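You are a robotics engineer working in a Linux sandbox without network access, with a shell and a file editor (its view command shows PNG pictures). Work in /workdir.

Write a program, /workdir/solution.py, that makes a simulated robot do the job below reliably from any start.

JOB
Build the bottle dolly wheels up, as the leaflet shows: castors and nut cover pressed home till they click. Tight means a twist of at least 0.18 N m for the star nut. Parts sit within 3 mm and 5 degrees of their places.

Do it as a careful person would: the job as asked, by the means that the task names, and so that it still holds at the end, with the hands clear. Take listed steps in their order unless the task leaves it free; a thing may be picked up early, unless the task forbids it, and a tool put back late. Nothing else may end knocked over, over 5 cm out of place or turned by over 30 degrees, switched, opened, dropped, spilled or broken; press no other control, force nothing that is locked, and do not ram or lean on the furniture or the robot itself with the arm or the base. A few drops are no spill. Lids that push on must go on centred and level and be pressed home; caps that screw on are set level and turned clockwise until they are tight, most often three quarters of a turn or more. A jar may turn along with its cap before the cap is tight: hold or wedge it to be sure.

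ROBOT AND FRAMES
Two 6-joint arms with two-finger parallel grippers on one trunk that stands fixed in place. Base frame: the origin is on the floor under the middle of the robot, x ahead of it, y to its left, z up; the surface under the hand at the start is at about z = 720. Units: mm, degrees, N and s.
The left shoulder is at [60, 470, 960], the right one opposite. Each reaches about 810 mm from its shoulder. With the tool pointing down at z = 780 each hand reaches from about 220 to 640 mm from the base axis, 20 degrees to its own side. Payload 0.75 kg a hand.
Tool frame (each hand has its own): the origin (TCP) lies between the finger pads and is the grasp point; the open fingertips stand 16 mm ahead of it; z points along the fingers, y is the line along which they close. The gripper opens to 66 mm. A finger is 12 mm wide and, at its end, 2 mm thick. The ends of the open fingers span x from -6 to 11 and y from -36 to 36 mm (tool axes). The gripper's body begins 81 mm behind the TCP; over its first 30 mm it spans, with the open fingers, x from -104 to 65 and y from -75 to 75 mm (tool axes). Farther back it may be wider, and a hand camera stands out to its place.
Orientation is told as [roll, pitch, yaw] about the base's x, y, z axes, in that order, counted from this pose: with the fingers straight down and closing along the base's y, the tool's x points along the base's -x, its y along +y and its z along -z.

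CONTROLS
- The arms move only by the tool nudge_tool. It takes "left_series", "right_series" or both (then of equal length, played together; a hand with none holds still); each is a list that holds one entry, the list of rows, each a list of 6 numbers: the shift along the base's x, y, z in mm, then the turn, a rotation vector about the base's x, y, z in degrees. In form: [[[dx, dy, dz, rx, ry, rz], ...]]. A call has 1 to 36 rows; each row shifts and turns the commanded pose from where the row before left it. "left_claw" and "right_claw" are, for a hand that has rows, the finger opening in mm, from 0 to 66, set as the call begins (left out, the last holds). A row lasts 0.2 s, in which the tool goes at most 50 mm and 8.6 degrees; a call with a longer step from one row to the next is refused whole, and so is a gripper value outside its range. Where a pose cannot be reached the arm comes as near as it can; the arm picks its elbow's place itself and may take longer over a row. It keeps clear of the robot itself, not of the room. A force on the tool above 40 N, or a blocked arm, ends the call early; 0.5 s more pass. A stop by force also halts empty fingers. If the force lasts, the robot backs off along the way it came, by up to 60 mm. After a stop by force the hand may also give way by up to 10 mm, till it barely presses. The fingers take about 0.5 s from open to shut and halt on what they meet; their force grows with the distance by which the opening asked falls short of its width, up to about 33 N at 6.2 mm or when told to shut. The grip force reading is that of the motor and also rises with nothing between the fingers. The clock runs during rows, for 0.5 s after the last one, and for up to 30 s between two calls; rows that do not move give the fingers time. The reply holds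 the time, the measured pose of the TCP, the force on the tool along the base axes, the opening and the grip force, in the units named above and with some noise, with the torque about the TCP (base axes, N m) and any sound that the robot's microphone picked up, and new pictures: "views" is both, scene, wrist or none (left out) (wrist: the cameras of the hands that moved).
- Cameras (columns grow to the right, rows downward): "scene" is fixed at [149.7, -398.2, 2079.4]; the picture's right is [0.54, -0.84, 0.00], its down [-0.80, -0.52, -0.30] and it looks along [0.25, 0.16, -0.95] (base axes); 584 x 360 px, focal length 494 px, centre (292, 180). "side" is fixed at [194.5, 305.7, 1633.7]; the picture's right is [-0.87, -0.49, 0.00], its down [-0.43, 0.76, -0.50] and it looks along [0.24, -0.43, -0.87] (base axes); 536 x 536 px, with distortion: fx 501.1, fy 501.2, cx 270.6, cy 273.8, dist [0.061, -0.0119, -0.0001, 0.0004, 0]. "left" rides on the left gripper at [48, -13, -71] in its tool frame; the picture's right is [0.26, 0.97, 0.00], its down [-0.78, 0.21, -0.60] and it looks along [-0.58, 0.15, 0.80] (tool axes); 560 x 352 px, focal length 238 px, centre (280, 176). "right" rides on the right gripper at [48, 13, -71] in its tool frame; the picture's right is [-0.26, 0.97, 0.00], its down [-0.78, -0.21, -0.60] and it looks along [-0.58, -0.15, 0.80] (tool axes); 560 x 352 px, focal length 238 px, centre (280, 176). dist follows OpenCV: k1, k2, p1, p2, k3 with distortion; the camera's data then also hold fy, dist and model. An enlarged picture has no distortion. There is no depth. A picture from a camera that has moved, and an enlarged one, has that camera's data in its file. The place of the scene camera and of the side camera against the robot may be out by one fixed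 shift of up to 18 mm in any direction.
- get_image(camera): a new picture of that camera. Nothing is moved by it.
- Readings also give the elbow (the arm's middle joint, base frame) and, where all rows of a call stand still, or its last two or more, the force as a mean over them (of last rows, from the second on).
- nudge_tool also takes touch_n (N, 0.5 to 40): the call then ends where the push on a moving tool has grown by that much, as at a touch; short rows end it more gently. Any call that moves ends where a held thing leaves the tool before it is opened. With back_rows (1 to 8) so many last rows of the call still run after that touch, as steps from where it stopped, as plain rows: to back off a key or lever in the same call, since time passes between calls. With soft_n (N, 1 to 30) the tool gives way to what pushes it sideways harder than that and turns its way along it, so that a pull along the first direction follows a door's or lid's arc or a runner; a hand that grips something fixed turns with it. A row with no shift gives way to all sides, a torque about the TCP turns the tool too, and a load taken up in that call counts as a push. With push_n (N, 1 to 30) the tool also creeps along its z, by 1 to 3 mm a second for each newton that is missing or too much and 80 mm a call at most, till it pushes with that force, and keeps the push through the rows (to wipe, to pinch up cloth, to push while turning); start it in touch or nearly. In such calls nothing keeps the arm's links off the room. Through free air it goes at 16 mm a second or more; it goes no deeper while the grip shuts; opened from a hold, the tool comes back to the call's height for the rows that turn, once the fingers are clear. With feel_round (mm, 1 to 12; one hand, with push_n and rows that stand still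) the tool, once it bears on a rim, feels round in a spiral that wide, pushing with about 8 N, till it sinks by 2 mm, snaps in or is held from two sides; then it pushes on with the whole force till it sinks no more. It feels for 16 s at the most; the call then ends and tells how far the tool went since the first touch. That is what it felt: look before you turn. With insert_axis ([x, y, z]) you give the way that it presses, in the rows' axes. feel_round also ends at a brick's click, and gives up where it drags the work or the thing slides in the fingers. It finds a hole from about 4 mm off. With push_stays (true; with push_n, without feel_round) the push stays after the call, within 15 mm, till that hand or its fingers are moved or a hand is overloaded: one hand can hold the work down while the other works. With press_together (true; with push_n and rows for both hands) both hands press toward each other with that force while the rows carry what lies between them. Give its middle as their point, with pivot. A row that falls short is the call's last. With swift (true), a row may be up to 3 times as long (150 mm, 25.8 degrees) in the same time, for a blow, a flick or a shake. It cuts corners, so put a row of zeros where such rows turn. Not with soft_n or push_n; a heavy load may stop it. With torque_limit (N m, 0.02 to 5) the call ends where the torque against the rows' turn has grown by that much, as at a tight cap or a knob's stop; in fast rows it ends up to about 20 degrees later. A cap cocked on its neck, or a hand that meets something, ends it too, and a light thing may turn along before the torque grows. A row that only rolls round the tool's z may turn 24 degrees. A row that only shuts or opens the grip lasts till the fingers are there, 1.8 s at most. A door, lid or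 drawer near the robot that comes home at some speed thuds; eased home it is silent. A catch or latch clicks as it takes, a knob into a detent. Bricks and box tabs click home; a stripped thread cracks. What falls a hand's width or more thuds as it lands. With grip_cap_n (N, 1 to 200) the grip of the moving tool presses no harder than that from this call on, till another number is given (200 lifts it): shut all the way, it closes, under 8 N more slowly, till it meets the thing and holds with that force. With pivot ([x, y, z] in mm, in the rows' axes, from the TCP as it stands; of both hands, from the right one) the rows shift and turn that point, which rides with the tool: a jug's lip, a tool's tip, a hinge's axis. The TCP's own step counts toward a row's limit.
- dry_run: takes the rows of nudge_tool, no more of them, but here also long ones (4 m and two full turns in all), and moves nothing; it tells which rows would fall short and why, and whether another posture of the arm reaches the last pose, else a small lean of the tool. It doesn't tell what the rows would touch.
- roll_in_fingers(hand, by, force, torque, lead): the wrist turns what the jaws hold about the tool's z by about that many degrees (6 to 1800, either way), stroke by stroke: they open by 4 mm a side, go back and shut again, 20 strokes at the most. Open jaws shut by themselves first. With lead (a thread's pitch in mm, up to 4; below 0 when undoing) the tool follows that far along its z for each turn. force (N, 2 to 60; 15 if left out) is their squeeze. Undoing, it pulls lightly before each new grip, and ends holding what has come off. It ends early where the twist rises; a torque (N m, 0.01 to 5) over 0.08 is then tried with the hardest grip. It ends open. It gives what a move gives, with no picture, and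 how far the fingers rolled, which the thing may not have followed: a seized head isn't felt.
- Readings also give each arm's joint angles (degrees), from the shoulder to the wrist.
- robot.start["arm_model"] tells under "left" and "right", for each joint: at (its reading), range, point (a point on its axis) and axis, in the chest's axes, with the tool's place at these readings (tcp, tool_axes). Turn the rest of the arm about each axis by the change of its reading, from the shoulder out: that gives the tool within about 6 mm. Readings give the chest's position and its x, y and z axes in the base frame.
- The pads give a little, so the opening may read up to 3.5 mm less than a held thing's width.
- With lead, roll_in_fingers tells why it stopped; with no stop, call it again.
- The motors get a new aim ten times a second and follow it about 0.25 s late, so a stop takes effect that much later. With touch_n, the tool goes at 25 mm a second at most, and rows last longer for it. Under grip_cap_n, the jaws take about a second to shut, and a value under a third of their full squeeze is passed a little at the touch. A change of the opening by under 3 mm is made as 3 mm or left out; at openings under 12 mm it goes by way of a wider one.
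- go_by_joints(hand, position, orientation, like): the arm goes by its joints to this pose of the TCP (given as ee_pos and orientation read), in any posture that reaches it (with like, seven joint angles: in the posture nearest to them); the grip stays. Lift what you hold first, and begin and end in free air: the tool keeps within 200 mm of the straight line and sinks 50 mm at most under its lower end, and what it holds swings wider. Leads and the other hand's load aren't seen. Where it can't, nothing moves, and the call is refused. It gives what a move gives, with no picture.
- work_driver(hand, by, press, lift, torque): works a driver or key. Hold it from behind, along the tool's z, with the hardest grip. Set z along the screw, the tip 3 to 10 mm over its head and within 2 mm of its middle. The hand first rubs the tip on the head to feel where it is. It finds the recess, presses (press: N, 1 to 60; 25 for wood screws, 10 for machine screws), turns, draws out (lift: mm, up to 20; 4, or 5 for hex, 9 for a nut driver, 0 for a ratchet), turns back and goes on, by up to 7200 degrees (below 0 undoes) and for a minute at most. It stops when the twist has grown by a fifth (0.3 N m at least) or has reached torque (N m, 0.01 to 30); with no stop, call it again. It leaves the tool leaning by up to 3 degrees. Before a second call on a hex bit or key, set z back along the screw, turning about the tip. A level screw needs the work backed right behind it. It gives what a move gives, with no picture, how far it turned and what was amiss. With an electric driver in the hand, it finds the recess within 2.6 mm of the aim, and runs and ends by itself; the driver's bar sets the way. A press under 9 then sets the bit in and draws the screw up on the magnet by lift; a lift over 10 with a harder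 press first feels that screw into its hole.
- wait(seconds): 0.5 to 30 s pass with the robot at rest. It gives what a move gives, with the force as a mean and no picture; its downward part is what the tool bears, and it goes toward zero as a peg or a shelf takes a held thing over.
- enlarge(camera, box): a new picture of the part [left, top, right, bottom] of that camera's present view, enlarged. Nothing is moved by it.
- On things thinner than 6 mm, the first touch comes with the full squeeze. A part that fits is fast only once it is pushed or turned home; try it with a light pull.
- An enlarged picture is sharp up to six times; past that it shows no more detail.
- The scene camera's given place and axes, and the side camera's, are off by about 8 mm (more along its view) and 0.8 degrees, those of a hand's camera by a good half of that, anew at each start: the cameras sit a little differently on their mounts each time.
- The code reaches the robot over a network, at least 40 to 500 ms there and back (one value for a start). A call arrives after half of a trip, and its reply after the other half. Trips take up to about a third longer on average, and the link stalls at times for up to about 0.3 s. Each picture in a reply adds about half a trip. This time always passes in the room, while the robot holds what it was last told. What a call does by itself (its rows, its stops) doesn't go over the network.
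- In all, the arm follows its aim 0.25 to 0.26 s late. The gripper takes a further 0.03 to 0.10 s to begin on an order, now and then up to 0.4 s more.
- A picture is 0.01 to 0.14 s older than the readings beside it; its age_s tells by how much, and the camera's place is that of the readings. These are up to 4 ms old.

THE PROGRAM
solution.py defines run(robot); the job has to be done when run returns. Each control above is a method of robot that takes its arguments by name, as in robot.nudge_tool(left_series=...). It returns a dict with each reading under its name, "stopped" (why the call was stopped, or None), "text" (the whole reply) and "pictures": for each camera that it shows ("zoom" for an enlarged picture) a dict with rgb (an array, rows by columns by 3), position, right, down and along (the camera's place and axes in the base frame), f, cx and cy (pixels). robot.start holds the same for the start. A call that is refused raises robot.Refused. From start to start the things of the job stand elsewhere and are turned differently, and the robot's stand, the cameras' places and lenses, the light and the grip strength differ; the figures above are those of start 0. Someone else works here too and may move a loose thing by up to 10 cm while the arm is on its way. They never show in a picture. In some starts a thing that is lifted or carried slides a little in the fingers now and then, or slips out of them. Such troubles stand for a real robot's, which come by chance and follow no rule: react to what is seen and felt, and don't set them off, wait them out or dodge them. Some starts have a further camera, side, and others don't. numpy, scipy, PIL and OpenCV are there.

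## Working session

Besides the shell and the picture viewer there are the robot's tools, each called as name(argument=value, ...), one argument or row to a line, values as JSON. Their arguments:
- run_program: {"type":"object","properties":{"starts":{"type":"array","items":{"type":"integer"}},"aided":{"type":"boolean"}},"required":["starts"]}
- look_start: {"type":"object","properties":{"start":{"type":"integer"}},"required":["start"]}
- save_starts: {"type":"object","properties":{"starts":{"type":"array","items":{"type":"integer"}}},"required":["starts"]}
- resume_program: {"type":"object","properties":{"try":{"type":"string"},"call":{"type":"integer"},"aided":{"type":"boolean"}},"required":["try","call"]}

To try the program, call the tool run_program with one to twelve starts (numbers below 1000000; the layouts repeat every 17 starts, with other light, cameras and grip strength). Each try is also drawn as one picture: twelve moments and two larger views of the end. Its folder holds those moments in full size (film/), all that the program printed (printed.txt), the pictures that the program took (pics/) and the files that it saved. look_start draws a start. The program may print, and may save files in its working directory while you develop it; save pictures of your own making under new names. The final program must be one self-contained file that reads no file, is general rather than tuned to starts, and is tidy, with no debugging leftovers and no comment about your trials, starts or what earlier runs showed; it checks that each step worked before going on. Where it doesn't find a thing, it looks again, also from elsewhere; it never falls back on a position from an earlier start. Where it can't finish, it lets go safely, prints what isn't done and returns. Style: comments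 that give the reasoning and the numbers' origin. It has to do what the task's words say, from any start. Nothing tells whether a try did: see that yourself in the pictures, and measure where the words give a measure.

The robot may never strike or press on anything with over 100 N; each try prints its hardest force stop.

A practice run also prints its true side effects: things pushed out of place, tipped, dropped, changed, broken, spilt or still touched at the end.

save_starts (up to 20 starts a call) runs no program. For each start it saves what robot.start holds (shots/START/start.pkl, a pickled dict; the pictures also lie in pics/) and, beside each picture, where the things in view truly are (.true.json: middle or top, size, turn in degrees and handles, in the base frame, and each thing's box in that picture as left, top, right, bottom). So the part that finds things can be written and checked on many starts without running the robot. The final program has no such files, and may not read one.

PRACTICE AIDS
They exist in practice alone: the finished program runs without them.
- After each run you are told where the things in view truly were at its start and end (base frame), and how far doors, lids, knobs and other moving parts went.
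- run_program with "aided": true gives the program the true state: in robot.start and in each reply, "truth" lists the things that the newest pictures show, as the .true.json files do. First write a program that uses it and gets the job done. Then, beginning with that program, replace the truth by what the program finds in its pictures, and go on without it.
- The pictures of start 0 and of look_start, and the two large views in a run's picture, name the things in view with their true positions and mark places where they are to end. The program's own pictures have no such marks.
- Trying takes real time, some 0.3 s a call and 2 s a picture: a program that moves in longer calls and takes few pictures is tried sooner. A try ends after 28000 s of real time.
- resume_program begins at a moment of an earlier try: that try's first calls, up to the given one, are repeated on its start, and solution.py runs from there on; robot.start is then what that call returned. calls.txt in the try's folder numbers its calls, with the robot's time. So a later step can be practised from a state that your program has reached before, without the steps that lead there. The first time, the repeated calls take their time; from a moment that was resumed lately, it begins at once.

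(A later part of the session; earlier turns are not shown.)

```bash
cd /workdir; cat src/e_hand.py dev/v0.py dev/t6.py
```

```text
# ---------------------------------------------------------------------------------------------
# The arms. Link lengths and joint ranges are those of robot.start["arm_model"].
# ---------------------------------------------------------------------------------------------

SHOULDERS = {'left': np.array([60.0, 470.0, 960.0]), 'right': np.array([60.0, -470.0, 960.0])}
UPPER_ARM, FOREARM_LENGTH, HAND_LENGTH = np.array([60.0, 0.0, 300.0]), 300.0, 199.7
# The ranges less a margin, which also keeps the elbow and the wrist from standing straight.
LOWEST, HIGHEST = np.array([-120, -45, 26, -150, 14, -171]), np.array([120, 67, 150, 150, 120, 171])
# How far each joint trails its aim because of friction, as measured in free air.
PLAY = np.array([0.22, 0.6, 0.45, 0.14, 0.12, 0.3])


class Setback(Exception):
    """A step did not work; it may be worth another attempt."""


class Dropped(Setback):
    """The hand no longer has what it held."""


def forearm(side, q):
    """The forearm's pose, with its origin at the wrist."""
    upper = rz(q[..., 0]) @ ry(q[..., 1])
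    lower = upper @ ry(q[..., 2])
    return pose(SHOULDERS[side] + upper @ UPPER_ARM + lower[..., 2] * FOREARM_LENGTH, lower)


def forward(side, q):
    wrist = pose(axes=rz(q[..., 3]) @ ry(q[..., 4]) @ rz(q[..., 5]))
    return forearm(side, q) @ wrist @ pose([0, 0, HAND_LENGTH])


def inverse(side, t):
    """The joint angles, elbow up and wrist bent down, for tool poses. Where a pose is too far,
    the elbow comes out straight, which is outside its range."""
    w = t[..., :3, 3] - t[..., :3, 2] * HAND_LENGTH - SHOULDERS[side]
    upper, kink = np.linalg.norm(UPPER_ARM), np.arctan2(UPPER_ARM[0], UPPER_ARM[2])
    cosine = (np.sum(w * w, -1) - upper ** 2 - FOREARM_LENGTH ** 2) / (2 * upper * FOREARM_LENGTH)
    bend = np.arccos(np.clip(cosine, -1, 1))
    pitch = (np.arctan2(np.hypot(w[..., 0], w[..., 1]), w[..., 2])
             - np.arctan2(FOREARM_LENGTH * np.sin(bend), upper + FOREARM_LENGTH * np.cos(bend)))
    a, b, c = heading(w), np.degrees(pitch - kink), np.degrees(bend + kink)
    m = np.swapaxes(rz(a) @ ry(b + c), -1, -2) @ t[..., :3, :3]
    return np.stack([a, b, c, heading(m[..., 2]), np.degrees(np.arccos(np.clip(m[..., 2, 2], -1, 1))),
                     heading(m[..., 2, :] * [-1, 1, 1])], -1)


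def sag(q):
    """How far its own weight bends the shoulder and the elbow, as measured in free air."""
    upper, lower = np.sin(np.radians([q[1] + 11, q[1] + q[2]]))
    return np.array([0, 0.9 * upper + 0.42 * lower, 0.47 * lower, 0, 0, 0])


def strain(q):
    """A cost for postures near the ends of the joints' ranges; infinite beyond them."""
    room = np.minimum(q - LOWEST, HIGHEST - q) / [10, 8, 16, 30, 20, 12]
    return np.where((room > 0).all(-1), np.sum(np.clip(1 - room, 0, 1) ** 2, -1), np.inf)


class Hand:
    """One arm. q is what its joints read; the true angles are q + offsets. aim is the posture
    that its motors were last given, from which the next rows are counted."""

    def __init__(self, robot, side):
        self.robot, self.side = robot, side
        self.offsets = np.zeros(6)
        self.load = None  # the thing in the fingers
        self.take(robot.start)
        self.aim, self.opening = self.q - sag(self.q), self.width
        self.lens = robot.start['pictures'][side]
        self.given_mount = inv(forward(side, self.q)) @ camera_pose(self.lens)
        self.mount = self.given_mount

    def take(self, reply):
        """Takes over the readings of a reply."""
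        axes = Rotation.from_euler('xyz', reply[self.side + '_orientation'], degrees=True).as_matrix()
        self.q = inverse(self.side, pose(reply[self.side + '_ee_pos'], axes @ DOWN_AXES))
        self.width = reply[self.side + '_grip_width']
        self.force = np.array(reply[self.side + '_wrist_force'])
        self.moment = np.array(reply[self.side + '_moment'])
        self.stopped, self.text = reply.get('stopped'), reply.get('text', '')

    @property
    def tool(self):
        return self.tool_at(self.q)

    def tool_at(self, q):
        return forward(self.side, q + self.offsets)

    def joints(self, tool):
        return inverse(self.side, tool) - self.offsets

    def strain(self, tool):
        true = inverse(self.side, tool)
        return np.maximum(strain(true - self.offsets), np.where(true[..., 2] > 22, 0, np.inf))

    def play(self, aims, rest=0, opening=None, **options):
        """Sends the motors through these aims, then holds still for some rows. Returns whether
        all rows ran."""
        poses = forward(self.side, np.array([self.aim, *aims]))
        rows = [np.round(offset(b, a, np.zeros(3)), 4).tolist() for a, b in zip(poses, poses[1:])]
        rows += [[0.0] * 6] * rest
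        if opening is not None:
            self.opening = options[self.side + '_claw'] = float(np.clip(opening, 0, 66))
        for first in range(0, len(rows), 36):
            self.take(self.robot.nudge_tool(**{self.side + '_series': [rows[first:first + 36]]}, **options))
            if self.stopped:
                self.aim = self.q - sag(self.q)
                return False
        self.aim = np.array([self.aim, *aims])[-1]
        return True

    def in_rows(self, aims, pace):
        """These aims with as many more between them as keep the rows within pace mm, and within
        the 8.6 degrees that a row may turn."""
        rows = [self.aim]
        for aim in aims:
            last = rows[-1]
            for count in itertools.count(1):
                part = np.linspace(last, aim, count + 1)
                poses = forward(self.side, part)
                turns = Rotation.from_matrix(poses[1:, :3, :3] @ np.swapaxes(poses[:-1, :3, :3], 1, 2))
                if (np.linalg.norm(np.diff(poses[:, :3, 3], axis=0), axis=1).max() <= pace
                        and np.degrees(turns.magnitude().max()) <= min(8.4, 2 + pace / 3)):
                    break
            rows += list(part[1:])
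        return rows[1:]

    def follow(self, path, pace=45.0, rest=0, opening=None):
        """Goes through these postures in free air, aiming off by each joint's sag and play."""
        aims, last, lead = [], self.q, np.clip((self.aim + sag(self.q) - self.q) / PLAY, -1, 1)
        for q in path:
            lead = np.clip(lead + (q - last) / 0.15, -1, 1)
            aims.append(q - sag(q) + lead * PLAY)
            last = q
        self.check(self.play(self.in_rows(aims, pace), rest, opening))
        # In free air the true aim is within the play of the reading; this keeps the count honest.
        self.aim = np.clip(self.aim, *(self.q - sag(self.q) + side * 1.3 * PLAY for side in (-1, 1)))

    def check(self, completed):
        if self.load and self.width < self.load.girth - 6:
            raise Dropped(f'the {self.load.kind.name} left the fingers')
        if not completed:
            raise Setback(f'the {self.side} hand was stopped: {self.stopped}')

    def straight(self, tool, step=25.0):
        """The postures along a straight line from here to a pose."""
        change = offset(tool, self.tool, np.zeros(3))
        count = int(max(np.linalg.norm(change[:3]) / step, np.linalg.norm(change[3:]) / 7)) + 1
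        return [self.joints(moved(self.tool, change * k / count, np.zeros(3))) for k in range(1, count + 1)]

    def shift(self, *steps, pace=8.0, rest=1, **options):
        """Shifts the aim without turning it. Against something, each mm gives about a newton."""
        poses, at = [], forward(self.side, self.aim)
        for step in steps:
            count = int(np.linalg.norm(step) / pace) + 1
            poses += [shifted(at, np.multiply(step, k / count)) for k in range(1, count + 1)]
            at = poses[-1]
        return self.play(inverse(self.side, np.array(poses)), rest, **options)

    def relax(self):
        """Aims at where the hand is, so that it neither pushes nor jumps when it lets go."""
        self.play(self.in_rows([self.q - sag(self.q)], 8.0), 1)

    def settle(self, tool, point=(0, 0, 0), within=0.4):
        """Brings a point of the tool to where it is in this pose. Friction lets the joints stop
        some mm off, but always equally far when they come from the same side. So the hand comes
        in from above, inward and one side, and does so again with the miss added to its aim.
        Turns are commanded in steps of over half a degree, so only large ones are corrected."""
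        goal = self.joints(tool)
        lead = np.array([1, 1, -1, 0, -1, 0]) * PLAY
        aim = forward(self.side, goal - sag(goal) + lead)
        back = forearm(self.side, goal - 3 * lead)[:3, 3] - forearm(self.side, goal)[:3, 3]
        back[2] = max(back[2], 3.0)
        for attempt in range(5):
            start, half, end = inverse(self.side, np.array([shifted(aim, back * k) for k in (1, 0.3, 0)]))
            self.check(self.play([*self.in_rows([start], 20.0), start, half, end], 2))
            miss = offset(tool, self.tool, point)
            skew = attempt < 2 and np.linalg.norm(miss[3:]) > 0.9
            if not skew and np.linalg.norm(miss[:3] * [1, 1, 0.4]) < within * (1 + attempt / 4):
                break
            aim = moved(aim, miss * [1, 1, 1, skew, skew, skew], point)

    def grip(self, opening, **options):
        self.play([], 1, opening, **options)

    def fingers(self, tool=None, opening=None):
        tool, opening = self.tool if tool is None else tool, self.width if opening is None else opening
        return [(finger, tool @ pose([0, side * opening / 2, 0])) for finger, side in zip(FINGERS, (1, -1))]

    def body(self, q):
        return [(PALM, self.tool_at(q)), (FOREARM, forearm(self.side, q + self.offsets))]

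    def picture(self, points=None, blockers=()):
        """A picture from this hand's camera, enlarged about these points."""
        data = enlarged(self.robot, self.side, self.lens, self.tool @ self.mount, points, self.take)
        read = inverse(self.side, camera_pose(data) @ inv(self.given_mount))
        tool = self.tool_at(read)
        picture = Picture(data, tool @ self.mount, self.fingers(tool) + list(blockers))
        picture.tool, picture.read = tool, read
        return picture


def enlarged(robot, name, lens, camera, points, listener=None):
    """The part of a camera's view that holds these points, or all of it. Enlarged pictures are
    free of distortion and stay sharp up to six times."""
    size = np.array(lens['rgb'].shape[1::-1], float)
    middle, half = size / 2, size / 2
    if points is not None:
        v = place(inv(camera), points)
        pixels = np.clip(v[:, :2] / np.maximum(v[:, 2:], 5) * lens['f'] + [lens['cx'], lens['cy']], 0, size)
        half = size / 2 * np.clip(np.max(np.ptp(pixels, axis=0) / size), 1 / 6, 1)
        middle = np.clip((pixels.min(0) + pixels.max(0)) / 2, half, size - half)
    reply = robot.enlarge(camera=name, box=np.r_[middle - half, middle + half].round(1).tolist())
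    if listener:
        listener(reply)
    return reply['pictures']['zoom']
import pickle,time,json,sys
for f in ('a_geom','b_shape','c_parts','d_vision','e_hand'): exec(open(f'/workdir/src/{f}.py').read())
np.set_printoptions(linewidth=200,suppress=True,precision=2)
def draw(pic,shape,T,sc=1,col=(255,0,0),im=None):
    if im is None: im=cv2.resize(pic.rgb,None,fx=sc,fy=sc,interpolation=cv2.INTER_CUBIC)
    i=shape.visible_edges(place(inv(T),pic.pose[:3,3])); P=place(T,shape.points[i])
    for u,ok in zip((pic.project(P)+.5)*sc-.5,pic.shows(P)):
        if abs(u).max()<5000: cv2.circle(im,tuple(np.round(u*16).astype(int)),10,col if ok else (0,255,255),-1,cv2.LINE_AA,4)
    return im
def sheet(ims,cols,fn='/workdir/view/a.png',sc=1):
    if sc!=1: ims=[cv2.resize(i,None,fx=sc,fy=sc,interpolation=cv2.INTER_AREA) for i in ims]
    H=max(i.shape[0] for i in ims); W=max(i.shape[1] for i in ims)
    M=np.zeros(((len(ims)+cols-1)//cols*H,cols*W,3),np.uint8)
    for k,im in enumerate(ims): M[k//cols*H:k//cols*H+im.shape[0],k%cols*W:k%cols*W+im.shape[1]]=im
    cv2.imwrite(fn,M[...,::-1])
def dims(make,par,obs,free,rounds=4,sg=1.5,spread=(20,20,20,8,8,8)):
    from scipy.spatial import cKDTree
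    par=dict(par)
    for rd in range(rounds):
        sh=make(**par); alt={k:make(**{**par,k:par[k]+0.15}) for k in free}
        H=np.eye(len(free))*0.3; g=np.zeros(len(free)); scs=[]; mv={}
        for k,a in alt.items():
            d,j=cKDTree(np.c_[a.points,a.normals.sum(0)*2]).query(np.c_[sh.points,sh.normals.sum(0)*2]); v=a.points[j]-sh.points
            v-=a.tangents[j]*(v*a.tangents[j]).sum(1)[:,None]; v[np.linalg.norm(v,axis=1)>0.5]=0; mv[k]=v/0.15
        for o in obs:
            pic=o[0]; s_=fit(pic,sh,o[1],spread,capture=1.5); o[1]=T=s_.pose; scs.append(s_.edges)
            i=sh.visible_edges(place(inv(T),pic.pose[:3,3])); i=i[pic.shows(place(T,sh.points[i]))]
            off,s,J,ln,_=edge_evidence(pic,sh,T,8)
            D=np.stack([(J[:,:3]*(mv[k][i]@T[:3,:3].T)).sum(1) for k in free],1)
            w=s*np.exp(-0.5*(off/sg)**2); W=w.sum(1); tg=(w*off).sum(1)/(W+1e-9); W=W/(W+0.3)
            Q=np.linalg.solve(J.T@(J*W[:,None])+np.eye(6)*1e-2,J.T@(np.c_[D,tg]*W[:,None])); E=np.c_[D,tg]-J@Q
            H+=E[:,:-1].T@(E[:,:-1]*W[:,None]); g+=E[:,:-1].T@(W*E[:,-1])
        x=np.clip(np.linalg.solve(H,g),-1,1)
        for k,v in zip(free,x): par[k]+=v
    print('score',np.round(scs,2)); print({k:(round(float(par[k]),2),round(float(e),2)) for k,e in zip(free,np.sqrt(np.diag(np.linalg.inv(H))))})
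    return par
SIDE=pose(axes=rx(90))
def mk_castor(sr=5,sl=18,cr=12,cz=23,x0=-12,x1=12,bz=26,hw=14,iw=11.5,wx=10,wz=52,er=9,wr=20,ww=9,wb=3,yr=13,ex=10,ez=51,ar=3,tc=1.0):
    S=[(lathe([(sr-tc,0),(sr,1.5),(sr,sl)],step=20),'steel'),(lathe([(cr,sl),(cr,cz)],step=15),'steel')]
    out=np.vstack([circle(er,(ex,ez),0,180,15),[(x0,cz),(x1,cz)]])
    S+=[(place(SIDE,prism(out,s*iw,s*hw)),'dark') for s in(1,-1)]
    S.append((box((x0,x1),(-iw,iw),(cz,bz)),'dark'))
    a=np.radians([0,22,45,68,90]); prof=[(wr-wb+wb*np.cos(t),s*(ww-wb+wb*np.sin(t))) for t in a for s in(1,-1)]
    S.append((place(SIDE,lathe(prof,(wx,wz))),'tyre'))
    S.append((place(SIDE,lathe([(yr,-ww-0.25),(yr,ww+0.25)],(wx,wz))),'yellow'))
    return Shape(S,[((wx,s*hw,wz),ar,(0,s,0)) for s in(1,-1)],spacing=1)
exec(open('/workdir/dev/v0.py').read())
from scipy.optimize import least_squares
D=pickle.load(open('dev/hubobs2.pkl','rb'))
def pred(x,side,Q,mount,M):
    s=np.array([sag(q) for q in Q]); lever=forward(side,Q)[:,:3,2]
    F=forearm(side,Q); ax_d=F[:,:3,2]; ax_e=(F[:,:3,:3]@rz(Q[:,3]))[:,:,1]
    ex=np.zeros((len(Q),6)); ex[:,1]=x[12]*(s[:,1]-1); ex[:,2]=x[13]*(s[:,2]-.4)
    tq=np.cross(lever,-UP); ex[:,3]=x[14]*(tq*ax_d).sum(1); ex[:,4]=x[15]*(tq*ax_e).sum(1)
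    return forward(side,Q+x[:6]+ex)@mount@pose(x[6:9],rot(x[9:12]))@M
def res(P,H,c=HUB.shape.centre):
    dp=P[:,:3,:3]@c+P[:,:3,3]-(H[:3]+c); r=rotvec(P[:,:3,:3]@rz(-(heading(P[:,:3,0])-wrap(heading(P[:,:3,0])-H[3],72))))
    return np.c_[dp,r]
def solve(O,flex,floor=(0.3,0.1)):
    side=O[0]['side'];Q=np.array([o['read'] for o in O]);M=np.array([o['M'] for o in O])
    W=np.array([np.linalg.cholesky(np.linalg.inv(np.linalg.inv(o['info'])+np.diag(np.repeat(floor,3)**2))).T for o in O])
    pr=np.r_[[2.5]*6,[5]*3,[.5]*3,flex]
    P0=pred(np.zeros(16),side,Q,O[0]['mount'],M); H0=np.r_[P0[:,:3,3].mean(0),heading(P0[0,:3,0])]
    f=lambda p:np.r_[(W@res(pred(p[:16],side,Q,O[0]['mount'],M),p[16:])[...,None]).ravel(),p[:16]/pr,(p[18]-720)/1]
    return least_squares(f,np.r_[np.zeros(16),H0]).x
for s,obs in D.items():
    for side in('right','left'):
        O=[o for o in obs if o['side']==side]; Q=np.array([o['read'] for o in O]);M=np.array([o['M'] for o in O])
        for flex in([1e-3]*4,[1,1,.5,.5]):
            p=solve(O,flex); r=res(pred(p[:16],side,Q,O[0]['mount'],M),p[16:])
            rng=np.random.default_rng(0); E=[]
            for k in range(8):
                i=rng.choice(24,9,replace=False); p2=solve([O[j] for j in i],flex); E.append(np.delete(res(pred(p2[:16],side,Q,O[0]['mount'],M),p2[16:]),i,0))
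            print(s,side,p[:16],'rms',np.sqrt((r**2).mean(0)),'held-out',np.sqrt((np.vstack(E)**2).mean(0)))
```

View /workdir/start0/pics/000_scene.png

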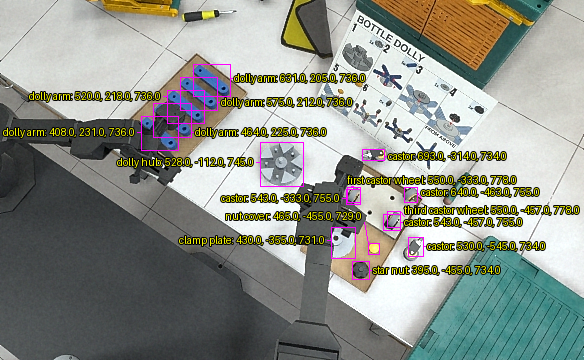

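```bash
cd /workdir; cat dev/plan.py dev/ex1.py; ls runs shots view; python3 - <<'E'
import json,glob
print(glob.glob('shots/0/**',recursive=True))
d=json.load(open(glob.glob('shots/0/**/*scene.true.json',recursive=True)[0]))
print(json.dumps(d)[:3000])
E
```

```text
import pickle,json,cv2,numpy as np,sys
exec(open('src/a_geom.py').read())
def top(s,cam='scene',k=0.42):
    st=pickle.load(open(f'shots/{s}/start.pkl','rb')); p=st['pictures'][cam]
    C=np.array([p['right'],p['down'],p['along']]).T
    ys=np.arange(560,-700,-1/k); xs=np.arange(860,60,-1/k)
    P=np.stack([*np.meshgrid(xs,ys,indexing='ij'),np.full((len(xs),len(ys)),722.)],-1)
    v=(P-p['position'])@C; u=(v[...,:2]/v[...,2:]*p['f']+[p['cx']-.5,p['cy']-.5]).astype(np.float32)
    im=cv2.remap(p['rgb'],u[...,0],u[...,1],cv2.INTER_CUBIC)
    f=lambda x,y:(int((560-y)*k),int((860-x)*k))
    for sy in(470,-470): cv2.circle(im,f(60,sy),int(585*k),(0,160,0),1)
    T=json.load(open(f'shots/{s}/pics/000_scene.true.json'))['things']
    for t in T:
        if t['name']=='dolly hub': cv2.circle(im,f(*t['centre'][:2]),int(152*k),(255,0,0),1)
        if t['name']=='castor': cv2.circle(im,f(*t['centre'][:2]),3,(255,0,255) if t['tilt']>0 else (0,255,255),-1)
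    cv2.putText(im,str(s),(3,18),0,0.7,(255,0,0),2)
    return im
ims=[top(s) for s in eval(sys.argv[1])]
while len(ims)%3: ims.append(ims[0]*0)
cv2.imwrite('view/a.png',np.vstack([np.hstack(ims[i:i+3]) for i in range(0,len(ims),3)])[...,::-1])
import pickle,time
LOG=[]; MOV=[]; VERB=0
def shoulder(side): return np.array([60.,470 if side=='left' else -470,960])
def fk(side,q):
    A=rz(q[0])@ry(q[1]); e=shoulder(side)+A@[60,0,300]
    B=A@ry(q[2]); w=e+B@[0,0,300]
    R=B@rz(q[3])@ry(q[4])@rz(q[5])
    return pose(w+R[:,2]*199.7,R)
def ik(side,T):
    p,R=T[:3,3],T[:3,:3]
    w=np.array(p)-R[:,2]*199.7-shoulder(side)
    a=np.degrees(np.arctan2(w[1],w[0])); r=np.hypot(w[0],w[1]); D=np.hypot(r,w[2]); L=np.hypot(60,300)
    cb=(D*D-L*L-300**2)/(2*L*300)
    if abs(cb)>1: return None
    bend=np.arccos(cb)
    up=np.arctan2(r,w[2])-np.arctan2(300*np.sin(bend),L+300*np.cos(bend))
    off=np.arctan2(60,300)
    b=np.degrees(up-off); c=np.degrees(bend+off)
    M=(rz(a)@ry(b+c)).T@R
    e=np.degrees(np.arccos(np.clip(M[2,2],-1,1)))
    d=np.degrees(np.arctan2(M[1,2],M[0,2])); f=np.degrees(np.arctan2(M[2,1],-M[2,0]))
    return np.array([a,b,c,d,e,f])
def okq(q): return q is not None and -40<q[1]<64 and q[2]>30 and q[2]<150 and abs(q[3])<90 and 18<q[4]<115 and abs(q[5])<160
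def rpose(r,side): return pose(r[side+'_ee_pos'],Rotation.from_euler('xyz',r[side+'_orientation'],degrees=True).as_matrix()@DOWN_AXES)
HAND=np.array([(0,36,16),(0,-36,16),(-104,0,-81),(65,75,-81),(65,-75,-81),(80,30,-60),(-30,75,-81),(-30,-75,-81)],float)
class Arm:
    def __init__(s,robot,side):
        s.r=robot; s.side=side; s.last=robot.start; s.c=ik(side,rpose(s.last,side))
        p=robot.start['pictures'][side]; s.mount=inv(rpose(s.last,side))@pose(p['position'],np.array([p['right'],p['down'],p['along']]).T)
    def T(s): return rpose(s.last,s.side)
    def q(s): return ik(s.side,s.T())
    def path(s,qs,claw=None,still=0,**kw):
        Ts=[fk(s.side,s.c)]+[fk(s.side,q) for q in qs]
        rows=[list(map(float,np.r_[b[:3,3]-a[:3,3],rotvec(b[:3,:3]@a[:3,:3].T)])) for a,b in zip(Ts,Ts[1:])]+[[0.]*6]*still
        a={s.side+'_series':[rows]}
        if claw is not None: a[s.side+'_claw']=claw
        s.last=r=s.r.nudge_tool(**a,**kw); s.c=np.array(qs[-1])
        MOV.append(dict(side=s.side,qs=np.array(qs),still=still,r={k:v for k,v in r.items() if k not in('pictures','text','truth')}))
        if VERB: print('t%.1f'%r['t'],s.side,'c',s.c.round(1),'e',(s.q()-s.c).round(2),'F',r[s.side+'_wrist_force'],r[s.side+'_moment'],r[s.side+'_grip_width'],r['stopped'] or '')
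        return r
    def goq(s,q,**kw):
        for n in range(1,30):
            qs=[s.c+(q-s.c)*(k+1)/n for k in range(n)]; Ts=[fk(s.side,s.c)]+[fk(s.side,x) for x in qs]
            if all(np.linalg.norm(b[:3,3]-a[:3,3])<40 and np.linalg.norm(rotvec(b[:3,:3]@a[:3,:3].T))<8 for a,b in zip(Ts,Ts[1:])): break
        else:
            s.goq((s.c+q)/2); return s.goq(q,**kw)
        return s.path(qs,**kw)
    def clear(s,q,z=800): return all(place(fk(s.side,s.c+(q-s.c)*k),HAND)[:,2].min()>z for k in np.linspace(0.1,1,10))
    def go(s,T,**kw): return s.goq(ik(s.side,T),**kw)
    def zoom(s,tag,pt,rad):
        v=place(inv(s.T()@s.mount),pt); u=238.2*v[:2]/v[2]+[280,176]; h=min(175,rad*238.2/v[2]*np.linalg.norm(v)/v[2]); w=h*560/352
        u=np.clip(u,[w,h],[560-w,352-h])
        r=s.r.enlarge(camera=s.side,box=[float(u[0]-w),float(u[1]-h),float(u[0]+w),float(u[1]+h)])
        LOG.append((tag,dict(pic=r['pictures']['zoom'],T=s.T(),q=s.q(),c=s.c.copy(),side=s.side,truth=r.get('truth'),mov=len(MOV)-1,pt=np.array(pt),mount=s.mount)))
        return r
def dump(): pickle.dump(LOG,open('log.pkl','wb')); pickle.dump(MOV,open('mov.pkl','wb'))
def truth(robot,name):
    r=robot.get_image(camera='scene'); return [t for t in r['truth'] if t['name']==name]
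def randview(A,rng,pt,dmin,dmax,z=805):
    for _ in range(3000):
        R=rz(rng.uniform(-180,180))@ry(rng.uniform(-50,30))@rx(rng.uniform(-25,25))@DOWN_AXES; d=rng.uniform(dmin,dmax)
        T=pose(np.array(pt)-R@[-0.15*d,0,d],R); q=ik(A.side,T)
        if okq(q) and A.clear(q,z): return q
runs:
002_start0
004_start14
005_start2
006_start13
006_start2
006_start4
007_start2
007_start7
008_start7
009_start7
010_start0

shots:
0
1
10
11
12
13
14
15
16
17
18
19
2
20
21
22
23
24
25
26
27
28
29
3
30
31
32
33
34
35
36
4
5
6
7
8
9

view:
a.png
b.png
scenes0.png
scenes1.png
scenes2.png
['shots/0/', 'shots/0/start.pkl', 'shots/0/pics', 'shots/0/pics/000_scene.png', 'shots/0/pics/000_left.json', 'shots/0/pics/000_left.png', 'shots/0/pics/000_side.true.json', 'shots/0/pics/000_scene.json', 'shots/0/pics/000_scene.true.json', 'shots/0/pics/000_right.true.json', 'shots/0/pics/000_right.png', 'shots/0/pics/000_left.true.json', 'shots/0/pics/000_side.json', 'shots/0/pics/000_right.json', 'shots/0/pics/000_side.png']
{"time_s": 0.0, "things": [{"name": "dolly hub", "centre": [528.0, -112.0, 745.0], "size": [124.0, 124.0, 51.0], "yaw": -108.0, "tilt": 0, "foot_top_z": [720.0, 771.0], "box": [260, 142, 303, 186]}, {"name": "dolly arm", "centre": [408.0, 231.0, 736.0], "size": [128.0, 30.0, 27.0], "yaw": -97.0, "tilt": 3, "foot_top_z": [719.0, 752.0], "box": [141, 116, 178, 150]}, {"name": "dolly arm", "centre": [464.0, 225.0, 736.0], "size": [128.0, 30.0, 27.0], "yaw": -97.0, "tilt": 3, "foot_top_z": [719.0, 752.0], "box": [153, 103, 191, 137]}, {"name": "dolly arm", "centre": [520.0, 218.0, 736.0], "size": [128.0, 30.0, 27.0], "yaw": -97.0, "tilt": 3, "foot_top_z": [719.0, 752.0], "box": [167, 90, 204, 123]}, {"name": "dolly arm", "centre": [575.0, 212.0, 736.0], "size": [128.0, 30.0,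 27.0], "yaw": -97.0, "tilt": 3, "foot_top_z": [719.0, 752.0], "box": [180, 77, 217, 110]}, {"name": "dolly arm", "centre": [631.0, 205.0, 736.0], "size": [128.0, 30.0, 27.0], "yaw": -97.0, "tilt": 3, "foot_top_z": [719.0, 752.0], "box": [193, 64, 230, 96]}, {"name": "clamp plate", "centre": [430.0, -355.0, 731.0], "size": [104.0, 104.0, 15.0], "yaw": -90.0, "tilt": 0, "foot_top_z": [724.0, 739.0], "box": [331, 227, 355, 258]}, {"name": "star nut", "centre": [395.0, -455.0, 734.0], "size": [46.0, 46.0, 21.0], "yaw": -90.0, "tilt": 0, "foot_top_z": [724.0, 745.0], "box": [352, 261, 369, 279]}, {"name": "nut cover", "centre": [465.0, -455.0, 729.0], "size": [28.0, 28.0, 11.0], "yaw": -90.0, "tilt": 0, "foot_top_z": [724.0, 735.0], "box": [368, 243, 379, 254]}, {"name": "castor", "centre": [543.0, -333.0, 755.0], "size": [31.0, 28.0, 59.0], "yaw": 0.0, "tilt": 0, "foot_top_z": [726.0, 785.0], "box": [346, 189, 360, 204]}, {"name": "castor", "centre": [530.0, -545.0, 734.0], "size": [31.0, 28.0, 59.0], "yaw": -107.0, "tilt": 90, "foot_top_z": [720.0, 748.0], "box": [408, 237, 423, 256]}, {"name": "castor", "centre": [543.0, -457.0, 755.0], "size": [31.0, 28.0, 59.0], "yaw": 0.0, "tilt": 0, "foot_top_z": [726.0, 785.0], "box": [383, 214, 400, 230]}, {"name": "castor", "centre": [693.0, -314.0, 734.0], "size": [31.0, 28.0, 59.0], "yaw": -131.0, "tilt": 90, "foot_top_z": [720.0, 748.0], "box": [362, 149, 384, 160]}, {"name": "castor", "centre": [640.0, -463.0, 755.0], "size": [31.0, 28.0, 59.0], "yaw": 155.0, "tilt": 4, "foot_top_z": [725.0, 786.0], "box": [404, 187, 417, 202]}, {"name": "first castor wheel", "centre": [550.0, -333.0, 778.0], "moves": "turns", "axis": [0.0, -1.0, 0.0], "pivot": [550.0, -333.0, 778.0], "now": -0.0, "shut_open": [0.0, 360.0], "box": [347, 187, 360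, 202]}, {"name": "third castor wheel", "centre": [550.0, -457.0, 778.0], "moves": "turns", "axis": [0.0, -1.0, 0.0], "pivot": [550.0, -457.0, 778.0], "now": 0.0, "shut_open": [0.0, 360.0], "box": [387, 211, 400, 227]}]}
```

```bash
cd /workdir; python3 dev/plan.py "range(0,9)"; cp view/a.png view/b.png; python3 dev/plan.py "range(9,17)"; python3 - <<'E'
import json
for s in range(17):
    T=json.load(open(f'/workdir/shots/{s}/pics/000_scene.true.json'))['things']
    print(s,[(t['name'][-5:],*[int(v) for v in t['centre']],int(t['yaw']),t['tilt']) for t in T if t['name'] in('castor','dolly hub')])
E
```

```text
0 [('y hub', 528, -112, 745, -108, 0), ('astor', 543, -333, 755, 0, 0), ('astor', 530, -545, 734, -107, 90), ('astor', 543, -457, 755, 0, 0), ('astor', 693, -314, 734, -131, 90), ('astor', 640, -463, 755, 155, 4)]
1 [('y hub', 400, -39, 745, 170, 0), ('astor', 524, -253, 736, 48, 100), ('astor', 392, -369, 755, 4, 0), ('astor', 396, -431, 755, 4, 0), ('astor', 343, -324, 738, -170, 90), ('astor', 464, -395, 755, 4, 0)]
2 [('y hub', 412, -33, 745, 179, 0), ('astor', 388, -214, 734, -117, 90), ('astor', 393, -345, 755, 0, 0), ('astor', 495, -225, 737, -102, 93), ('astor', 463, -314, 755, 0, 0), ('astor', 463, -376, 755, 0, 0)]
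3 [('y hub', 405, -58, 745, 77, 0), ('astor', 394, -324, 738, -34, 90), ('astor', 593, -304, 735, 114, 95), ('astor', 328, -495, 734, 141, 90), ('astor', 563, -226, 736, 137, 94), ('astor', 541, -418, 755, 154, 7)]
4 [('y hub', 422, -16, 745, -73, 0), ('astor', 538, -228, 742, 120, 96), ('astor', 426, -347, 755, 1, 0), ('astor', 528, -513, 735, -163, 95), ('astor', 525, -315, 753, -180, 13), ('astor', 563, -360, 736, -52, 94)]
5 [('y hub', 462, -37, 745, 20, 0), ('astor', 439, -246, 755, -8, 0), ('astor', 584, -280, 734, -85, 90), ('astor', 421, -369, 755, -8, 0), ('astor', 504, -286, 755, -8, 0), ('astor', 523, -351, 755, 144, 6)]
6 [('y hub', 393, -65, 745, 80, 0), ('astor', 385, -290, 755, 0, 0), ('astor', 385, -352, 755, 0, 0), ('astor', 519, -270, 741, 50, 75), ('astor', 521, -376, 738, -36, 86), ('astor', 455, -383, 755, 0, 0)]
7 [('y hub', 511, -76, 745, -126, 0), ('astor', 478, -263, 755, 3, 0), ('astor', 481, -325, 755, 3, 0), ('astor', 491, -511, 734, 79, 90), ('astor', 550, -291, 755, 3, 0), ('astor', 553, -353, 755, 3, 0)]
8 [('y hub', 383, -90, 745, 98, 0), ('astor', 445, -290, 755, -1, 0), ('astor', 445, -352, 755, -1, 0), ('astor', 444, -414, 755, -1, 0), ('astor', 544, -273, 755, -176, 6), ('astor', 514, -384, 755, -1, 0)]
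9 [('y hub', 562, -89, 745, -49, 0), ('astor', 544, -307, 755, -5, 0), ('astor', 539, -369, 755, -5, 0), ('astor', 534, -430, 755, -5, 0), ('astor', 660, -312, 747, 178, 91), ('astor', 606, -406, 755, -5, 0)]
10 [('y hub', 444, -104, 745, 32, 0), ('astor', 493, -383, 755, 0, 0), ('astor', 424, -309, 734, -113, 90), ('astor', 489, -586, 734, 52, 90), ('astor', 654, -367, 734, 13, 90), ('astor', 563, -476, 755, 0, 0)]
11 [('y hub', 529, 5, 745, -128, 0), ('astor', 509, -277, 755, 0, 0), ('astor', 510, -339, 755, 0, 0), ('astor', 510, -401, 755, 0, 0), ('astor', 580, -308, 755, 0, 0), ('astor', 638, -365, 739, 18, 72)]
12 [('y hub', 290, -71, 745, -131, 0), ('astor', 343, -333, 755, 0, 0), ('astor', 477, -456, 737, 157, 95), ('astor', 343, -457, 755, 0, 0), ('astor', 451, -307, 745, -50, 64), ('astor', 413, -426, 755, 0, 0)]
13 [('y hub', 432, -49, 745, 16, 0), ('astor', 441, -286, 755, -6, 0), ('astor', 541, -206, 734, -155, 90), ('astor', 428, -409, 755, -6, 0), ('astor', 579, -327, 734, 33, 90), ('astor', 625, -407, 735, 80, 95)]
14 [('y hub', 434, 57, 745, 112, 0), ('astor', 492, -216, 755, -1, 0), ('astor', 491, -278, 755, -1, 0), ('astor', 490, -340, 755, -1, 0), ('astor', 562, -248, 755, -1, 0), ('astor', 561, -310, 755, -1, 0)]
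15 [('y hub', 389, -139, 745, -81, 0), ('astor', 490, -367, 755, -8, 0), ('astor', 482, -428, 755, -8, 0), ('astor', 474, -490, 755, -8, 0), ('astor', 556, -407, 755, -8, 0), ('astor', 599, -527, 742, -85, 106)]
16 [('y hub', 559, -48, 745, 154, 0), ('astor', 368, -361, 739, -20, 88), ('astor', 542, -362, 755, 0, 0), ('astor', 542, -424, 755, 0, 0), ('astor', 674, -306, 740, -59, 83), ('astor', 612, -393, 755, 0, 0)]
```

View /workdir/view/b.png

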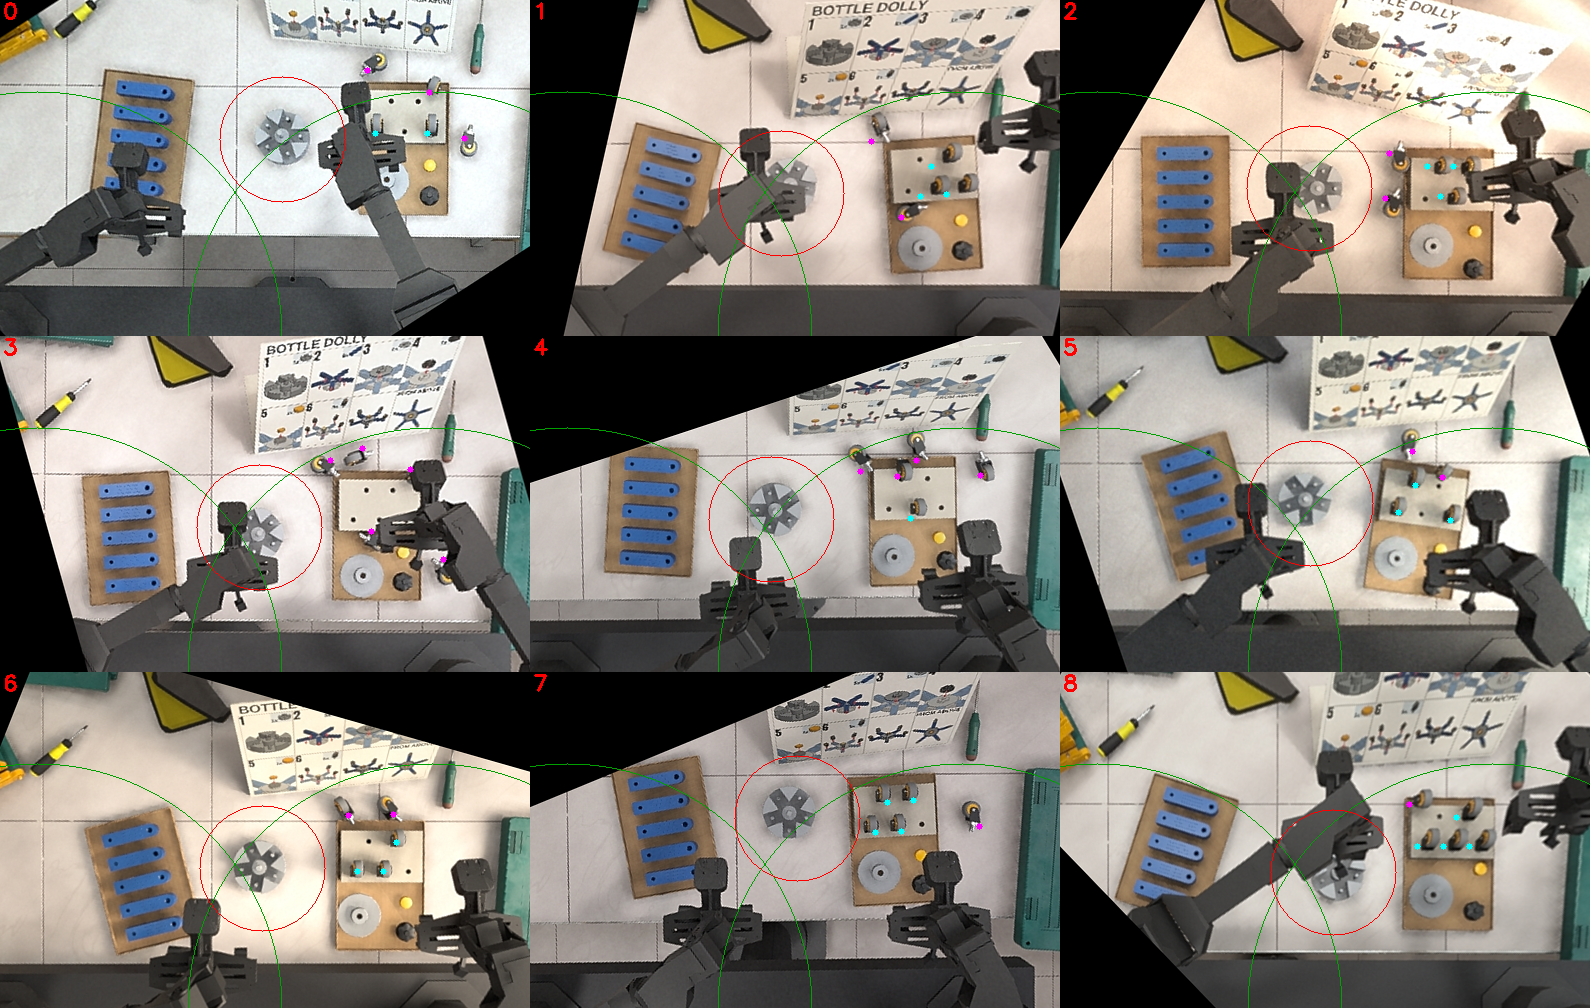

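View /workdir/view/a.png

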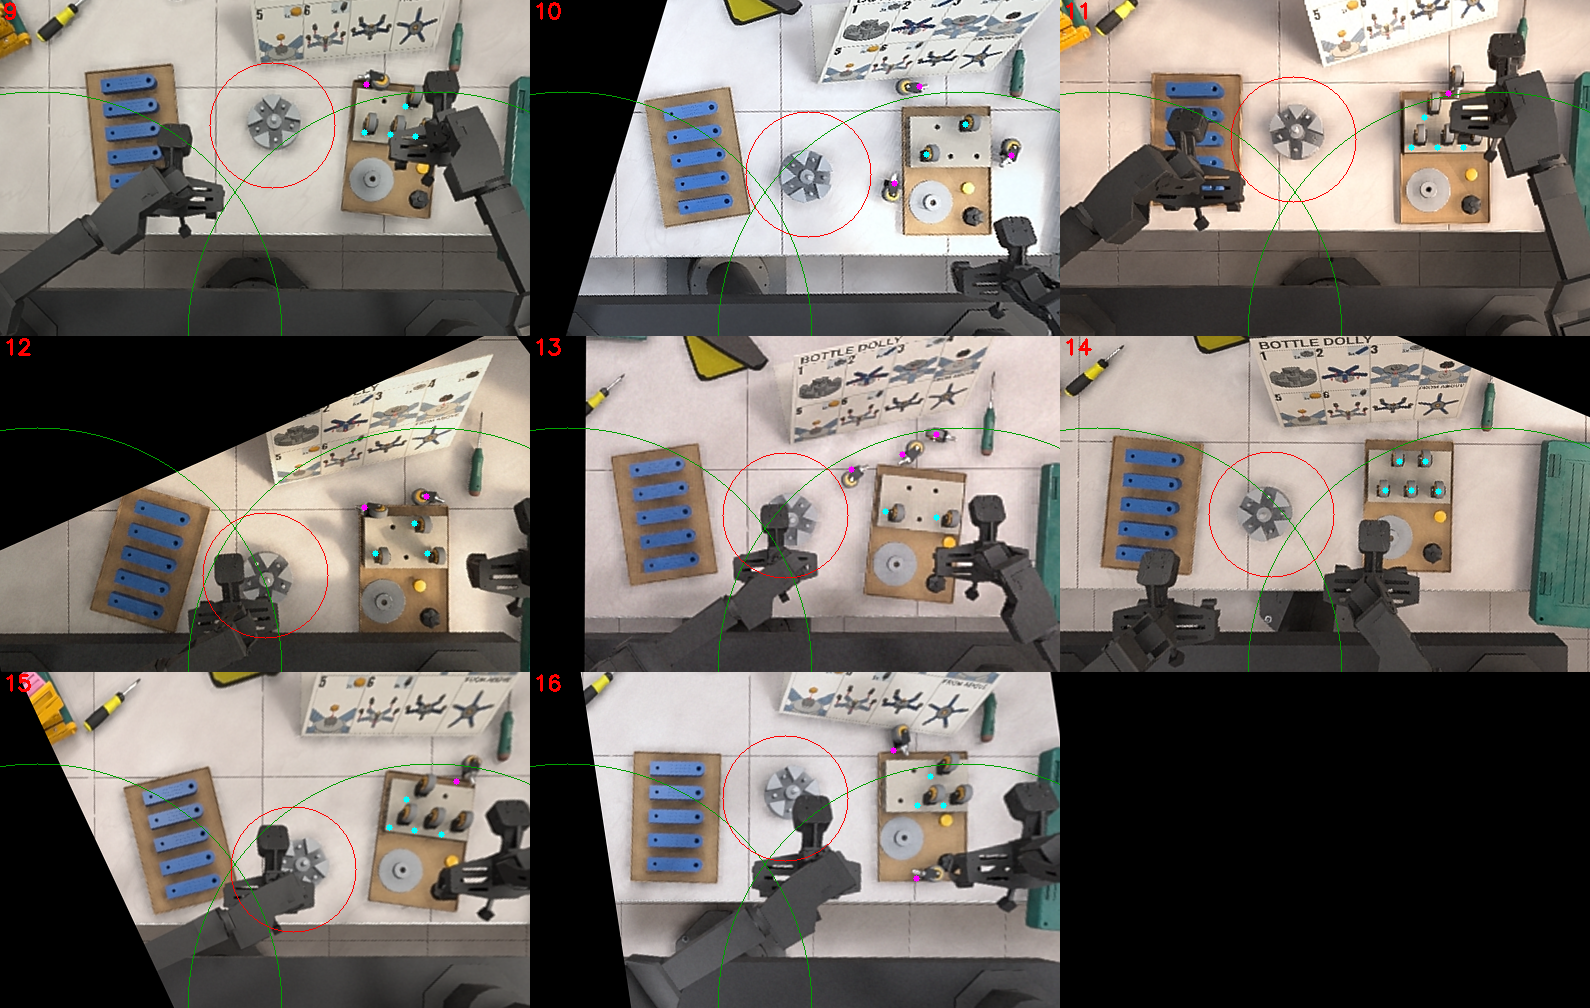

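```bash
cd /workdir; python3 - <<'E'
import pickle,cv2,numpy as np
ims=[]
for s in (0,2,3,12):
    p=pickle.load(open(f'shots/{s}/start.pkl','rb'))['pictures']['scene']
    print(s,p['position'],p['f'])
    im=cv2.resize(p['rgb'],None,fx=1.5,fy=1.5,interpolation=cv2.INTER_CUBIC)
    ims.append(im[:540,:876])
H=max(i.shape[0] for i in ims);W=max(i.shape[1] for i in ims)
M=np.zeros((2*H,2*W,3),np.uint8)
for k,i in enumerate(ims): M[k//2*H:k//2*H+i.shape[0],k%2*W:k%2*W+i.shape[1]]=i
print(H,W)
cv2.imwrite('view/a.png',M[...,::-1])
P=np.array([pickle.load(open(f'shots/{s}/start.pkl','rb'))['pictures']['scene']['position'] for s in range(37)])
print(P.round().astype(int).tolist())
E
```

```text
0 [ 149.7 -398.2 2079.4] 494.5
2 [ 456.   108.  1743.5] 344.6
3 [ 233.5  125.4 2120.5] 466.3
12 [ 536.   -52.3 1770.7] 408.8
540 876
[[150, -398, 2079], [364, 97, 1779], [456, 108, 1744], [234, 125, 2120], [641, -7, 1794], [394, 60, 1798], [503, -129, 1763], [562, -62, 1785], [124, 151, 1763], [276, -99, 1765], [568, 245, 1920], [261, -193, 1779], [536, -52, 1771], [475, 162, 2147], [622, -155, 1739], [221, 124, 1735], [357, 218, 1701], [297, -98, 1782], [-163, -6, 2060], [515, -178, 1736], [463, 158, 2114], [298, 76, 1833], [440, 46, 1797], [651, -29, 1717], [447, -12, 1796], [165, -9, 1792], [659, -81, 1760], [139, -150, 1770], [539, 125, 1792], [-3, -60, 1759], [295, 139, 1795], [572, 206, 1746], [173, 15, 1752], [143, -10, 2201], [292, -254, 1774], [26, -63, 1757], [217, 77, 1751]]
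```

View /workdir/view/a.png

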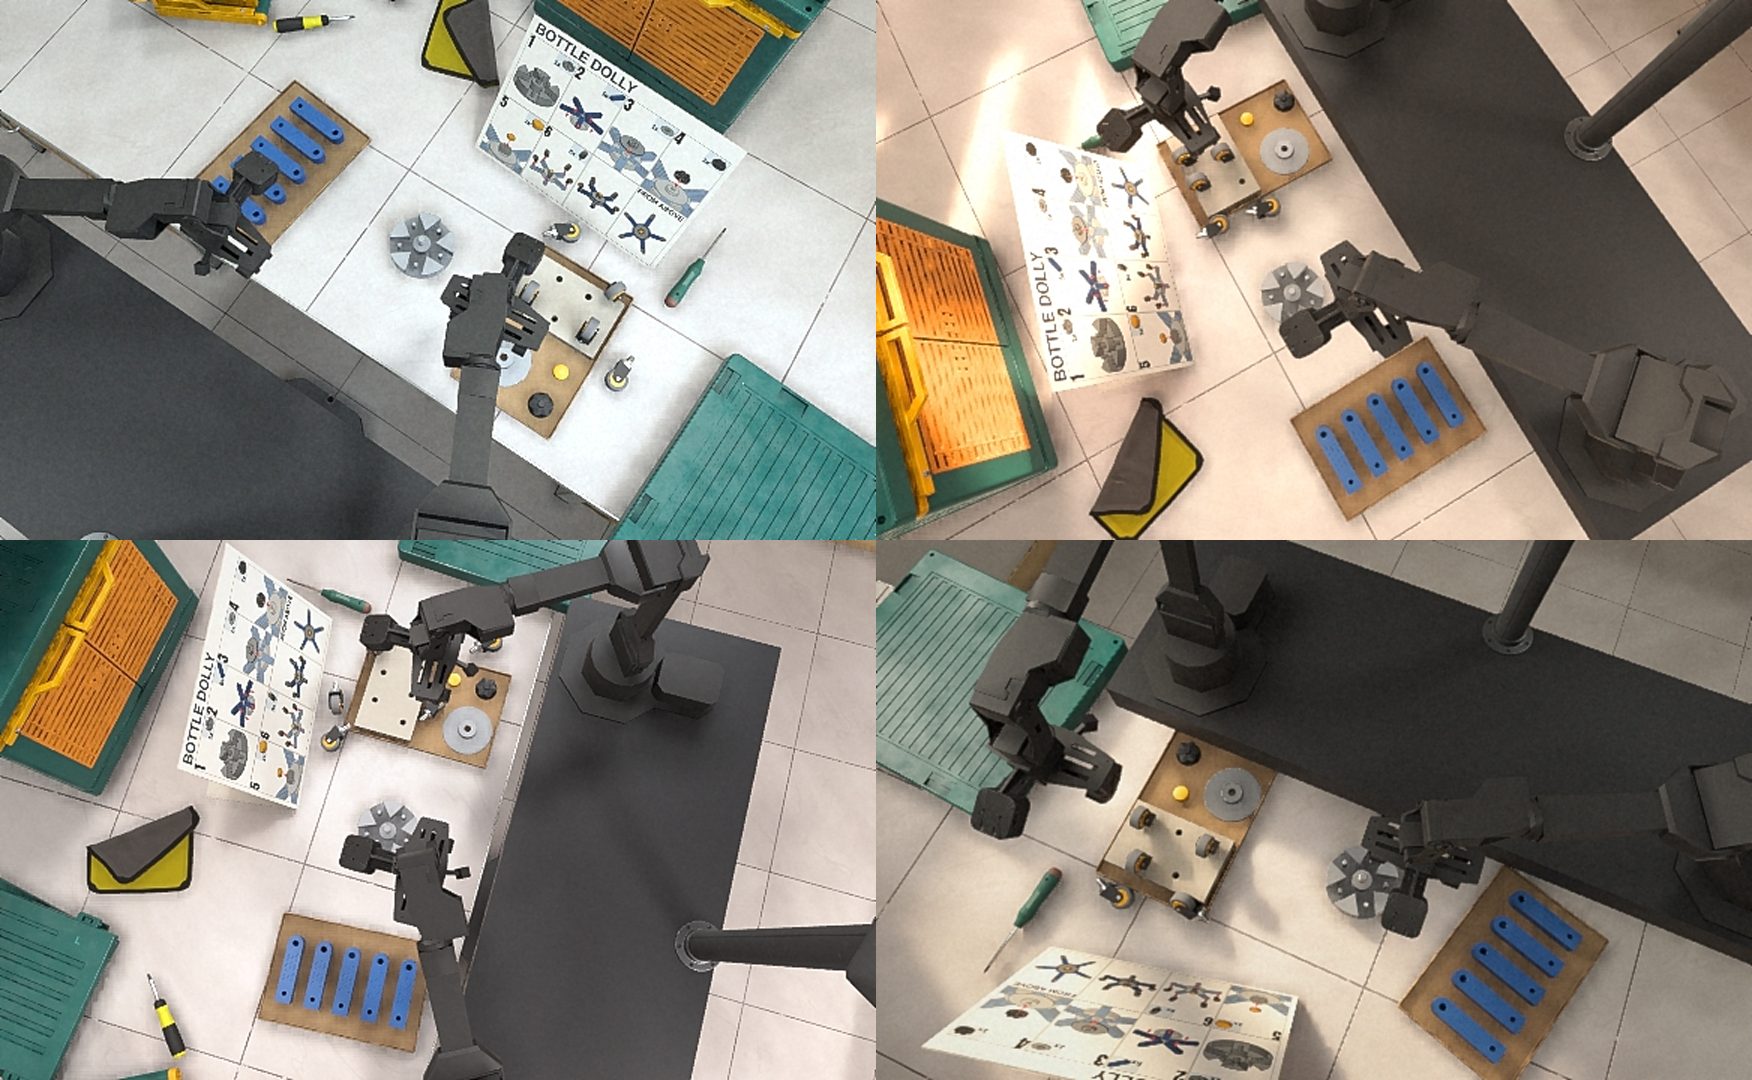

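```bash
cd /workdir; python3 - <<'E'
import pickle,numpy as np
np.set_printoptions(suppress=True,precision=0)
def ray(s,u,o):
    p=pickle.load(open(f'shots/{s}/start.pkl','rb'))['pictures']['scene']
    u=(np.array(u)-o)/1.5; d=np.array([p['right'],p['down'],p['along']]).T@[(u[0]-p['cx'])/p['f'],(u[1]-p['cy'])/p['f'],1]
    return np.array(p['position']),d
def onz(s,u,o,z):
    e,d=ray(s,u,o); return e+d*(z-e[2])/d[2]
for s,o,b,t in [(0,(0,0),[(474,152),(655,268)],[(534,15),(746,153)]),(3,(0,540),[(296,810),(335,602)],[(178,769),(225,542)]),(2,(876,0),[(1195,368),(1160,178)],[(1053,392),(1006,130)])]:
    B=[onz(s,u,o,720) for u in b]; w=np.linalg.norm(B[0]-B[1])
    z=min(np.arange(720,1100),key=lambda z:abs(np.linalg.norm(onz(s,t[0],o,z)-onz(s,t[1],o,z))-w))
    T=[onz(s,u,o,z) for u in t]; print(s,B,round(w),T,np.linalg.norm(T[0]-B[0]).round())
for z in(800,833,860):
    print(z,onz(3,(580,600),(0,540),z),onz(3,(780,647),(0,540),z),onz(12,(1108,690),(876,540),z),onz(2,(1545,535),(876,0),z),onz(0,(500,535),(0,0),z),onz(0,(0,185),(0,0),z))
E
```

```text
0 [array([760., -90., 720.]), array([ 740., -514.,  720.])] 424 [array([ 914., -101.,  993.]), array([ 875., -522.,  993.])] 314.0
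3 [array([581., -43., 720.]), array([ 640., -500.,  720.])] 460 [array([776., -39., 870.]), array([ 841., -495.,  870.])] 246.0
2 [array([650., -19., 720.]), array([ 532., -403.,  720.])] 402 [array([ 776.,  -51., 1018.]), array([ 677., -440., 1018.])] 325.0
800 [ 139. -603.  800.] [-271. -614.  800.] [ 163. -624.  800.] [253. 534. 800.] [ 164. -509.  800.] [183. 602. 800.]
833 [ 142. -585.  833.] [-258. -595.  833.] [ 176. -605.  833.] [260. 519. 833.] [ 164. -506.  833.] [182. 576. 833.]
860 [ 143. -570.  860.] [-248. -580.  860.] [ 186. -589.  860.] [266. 507. 860.] [ 164. -504.  860.] [182. 555. 860.]
```

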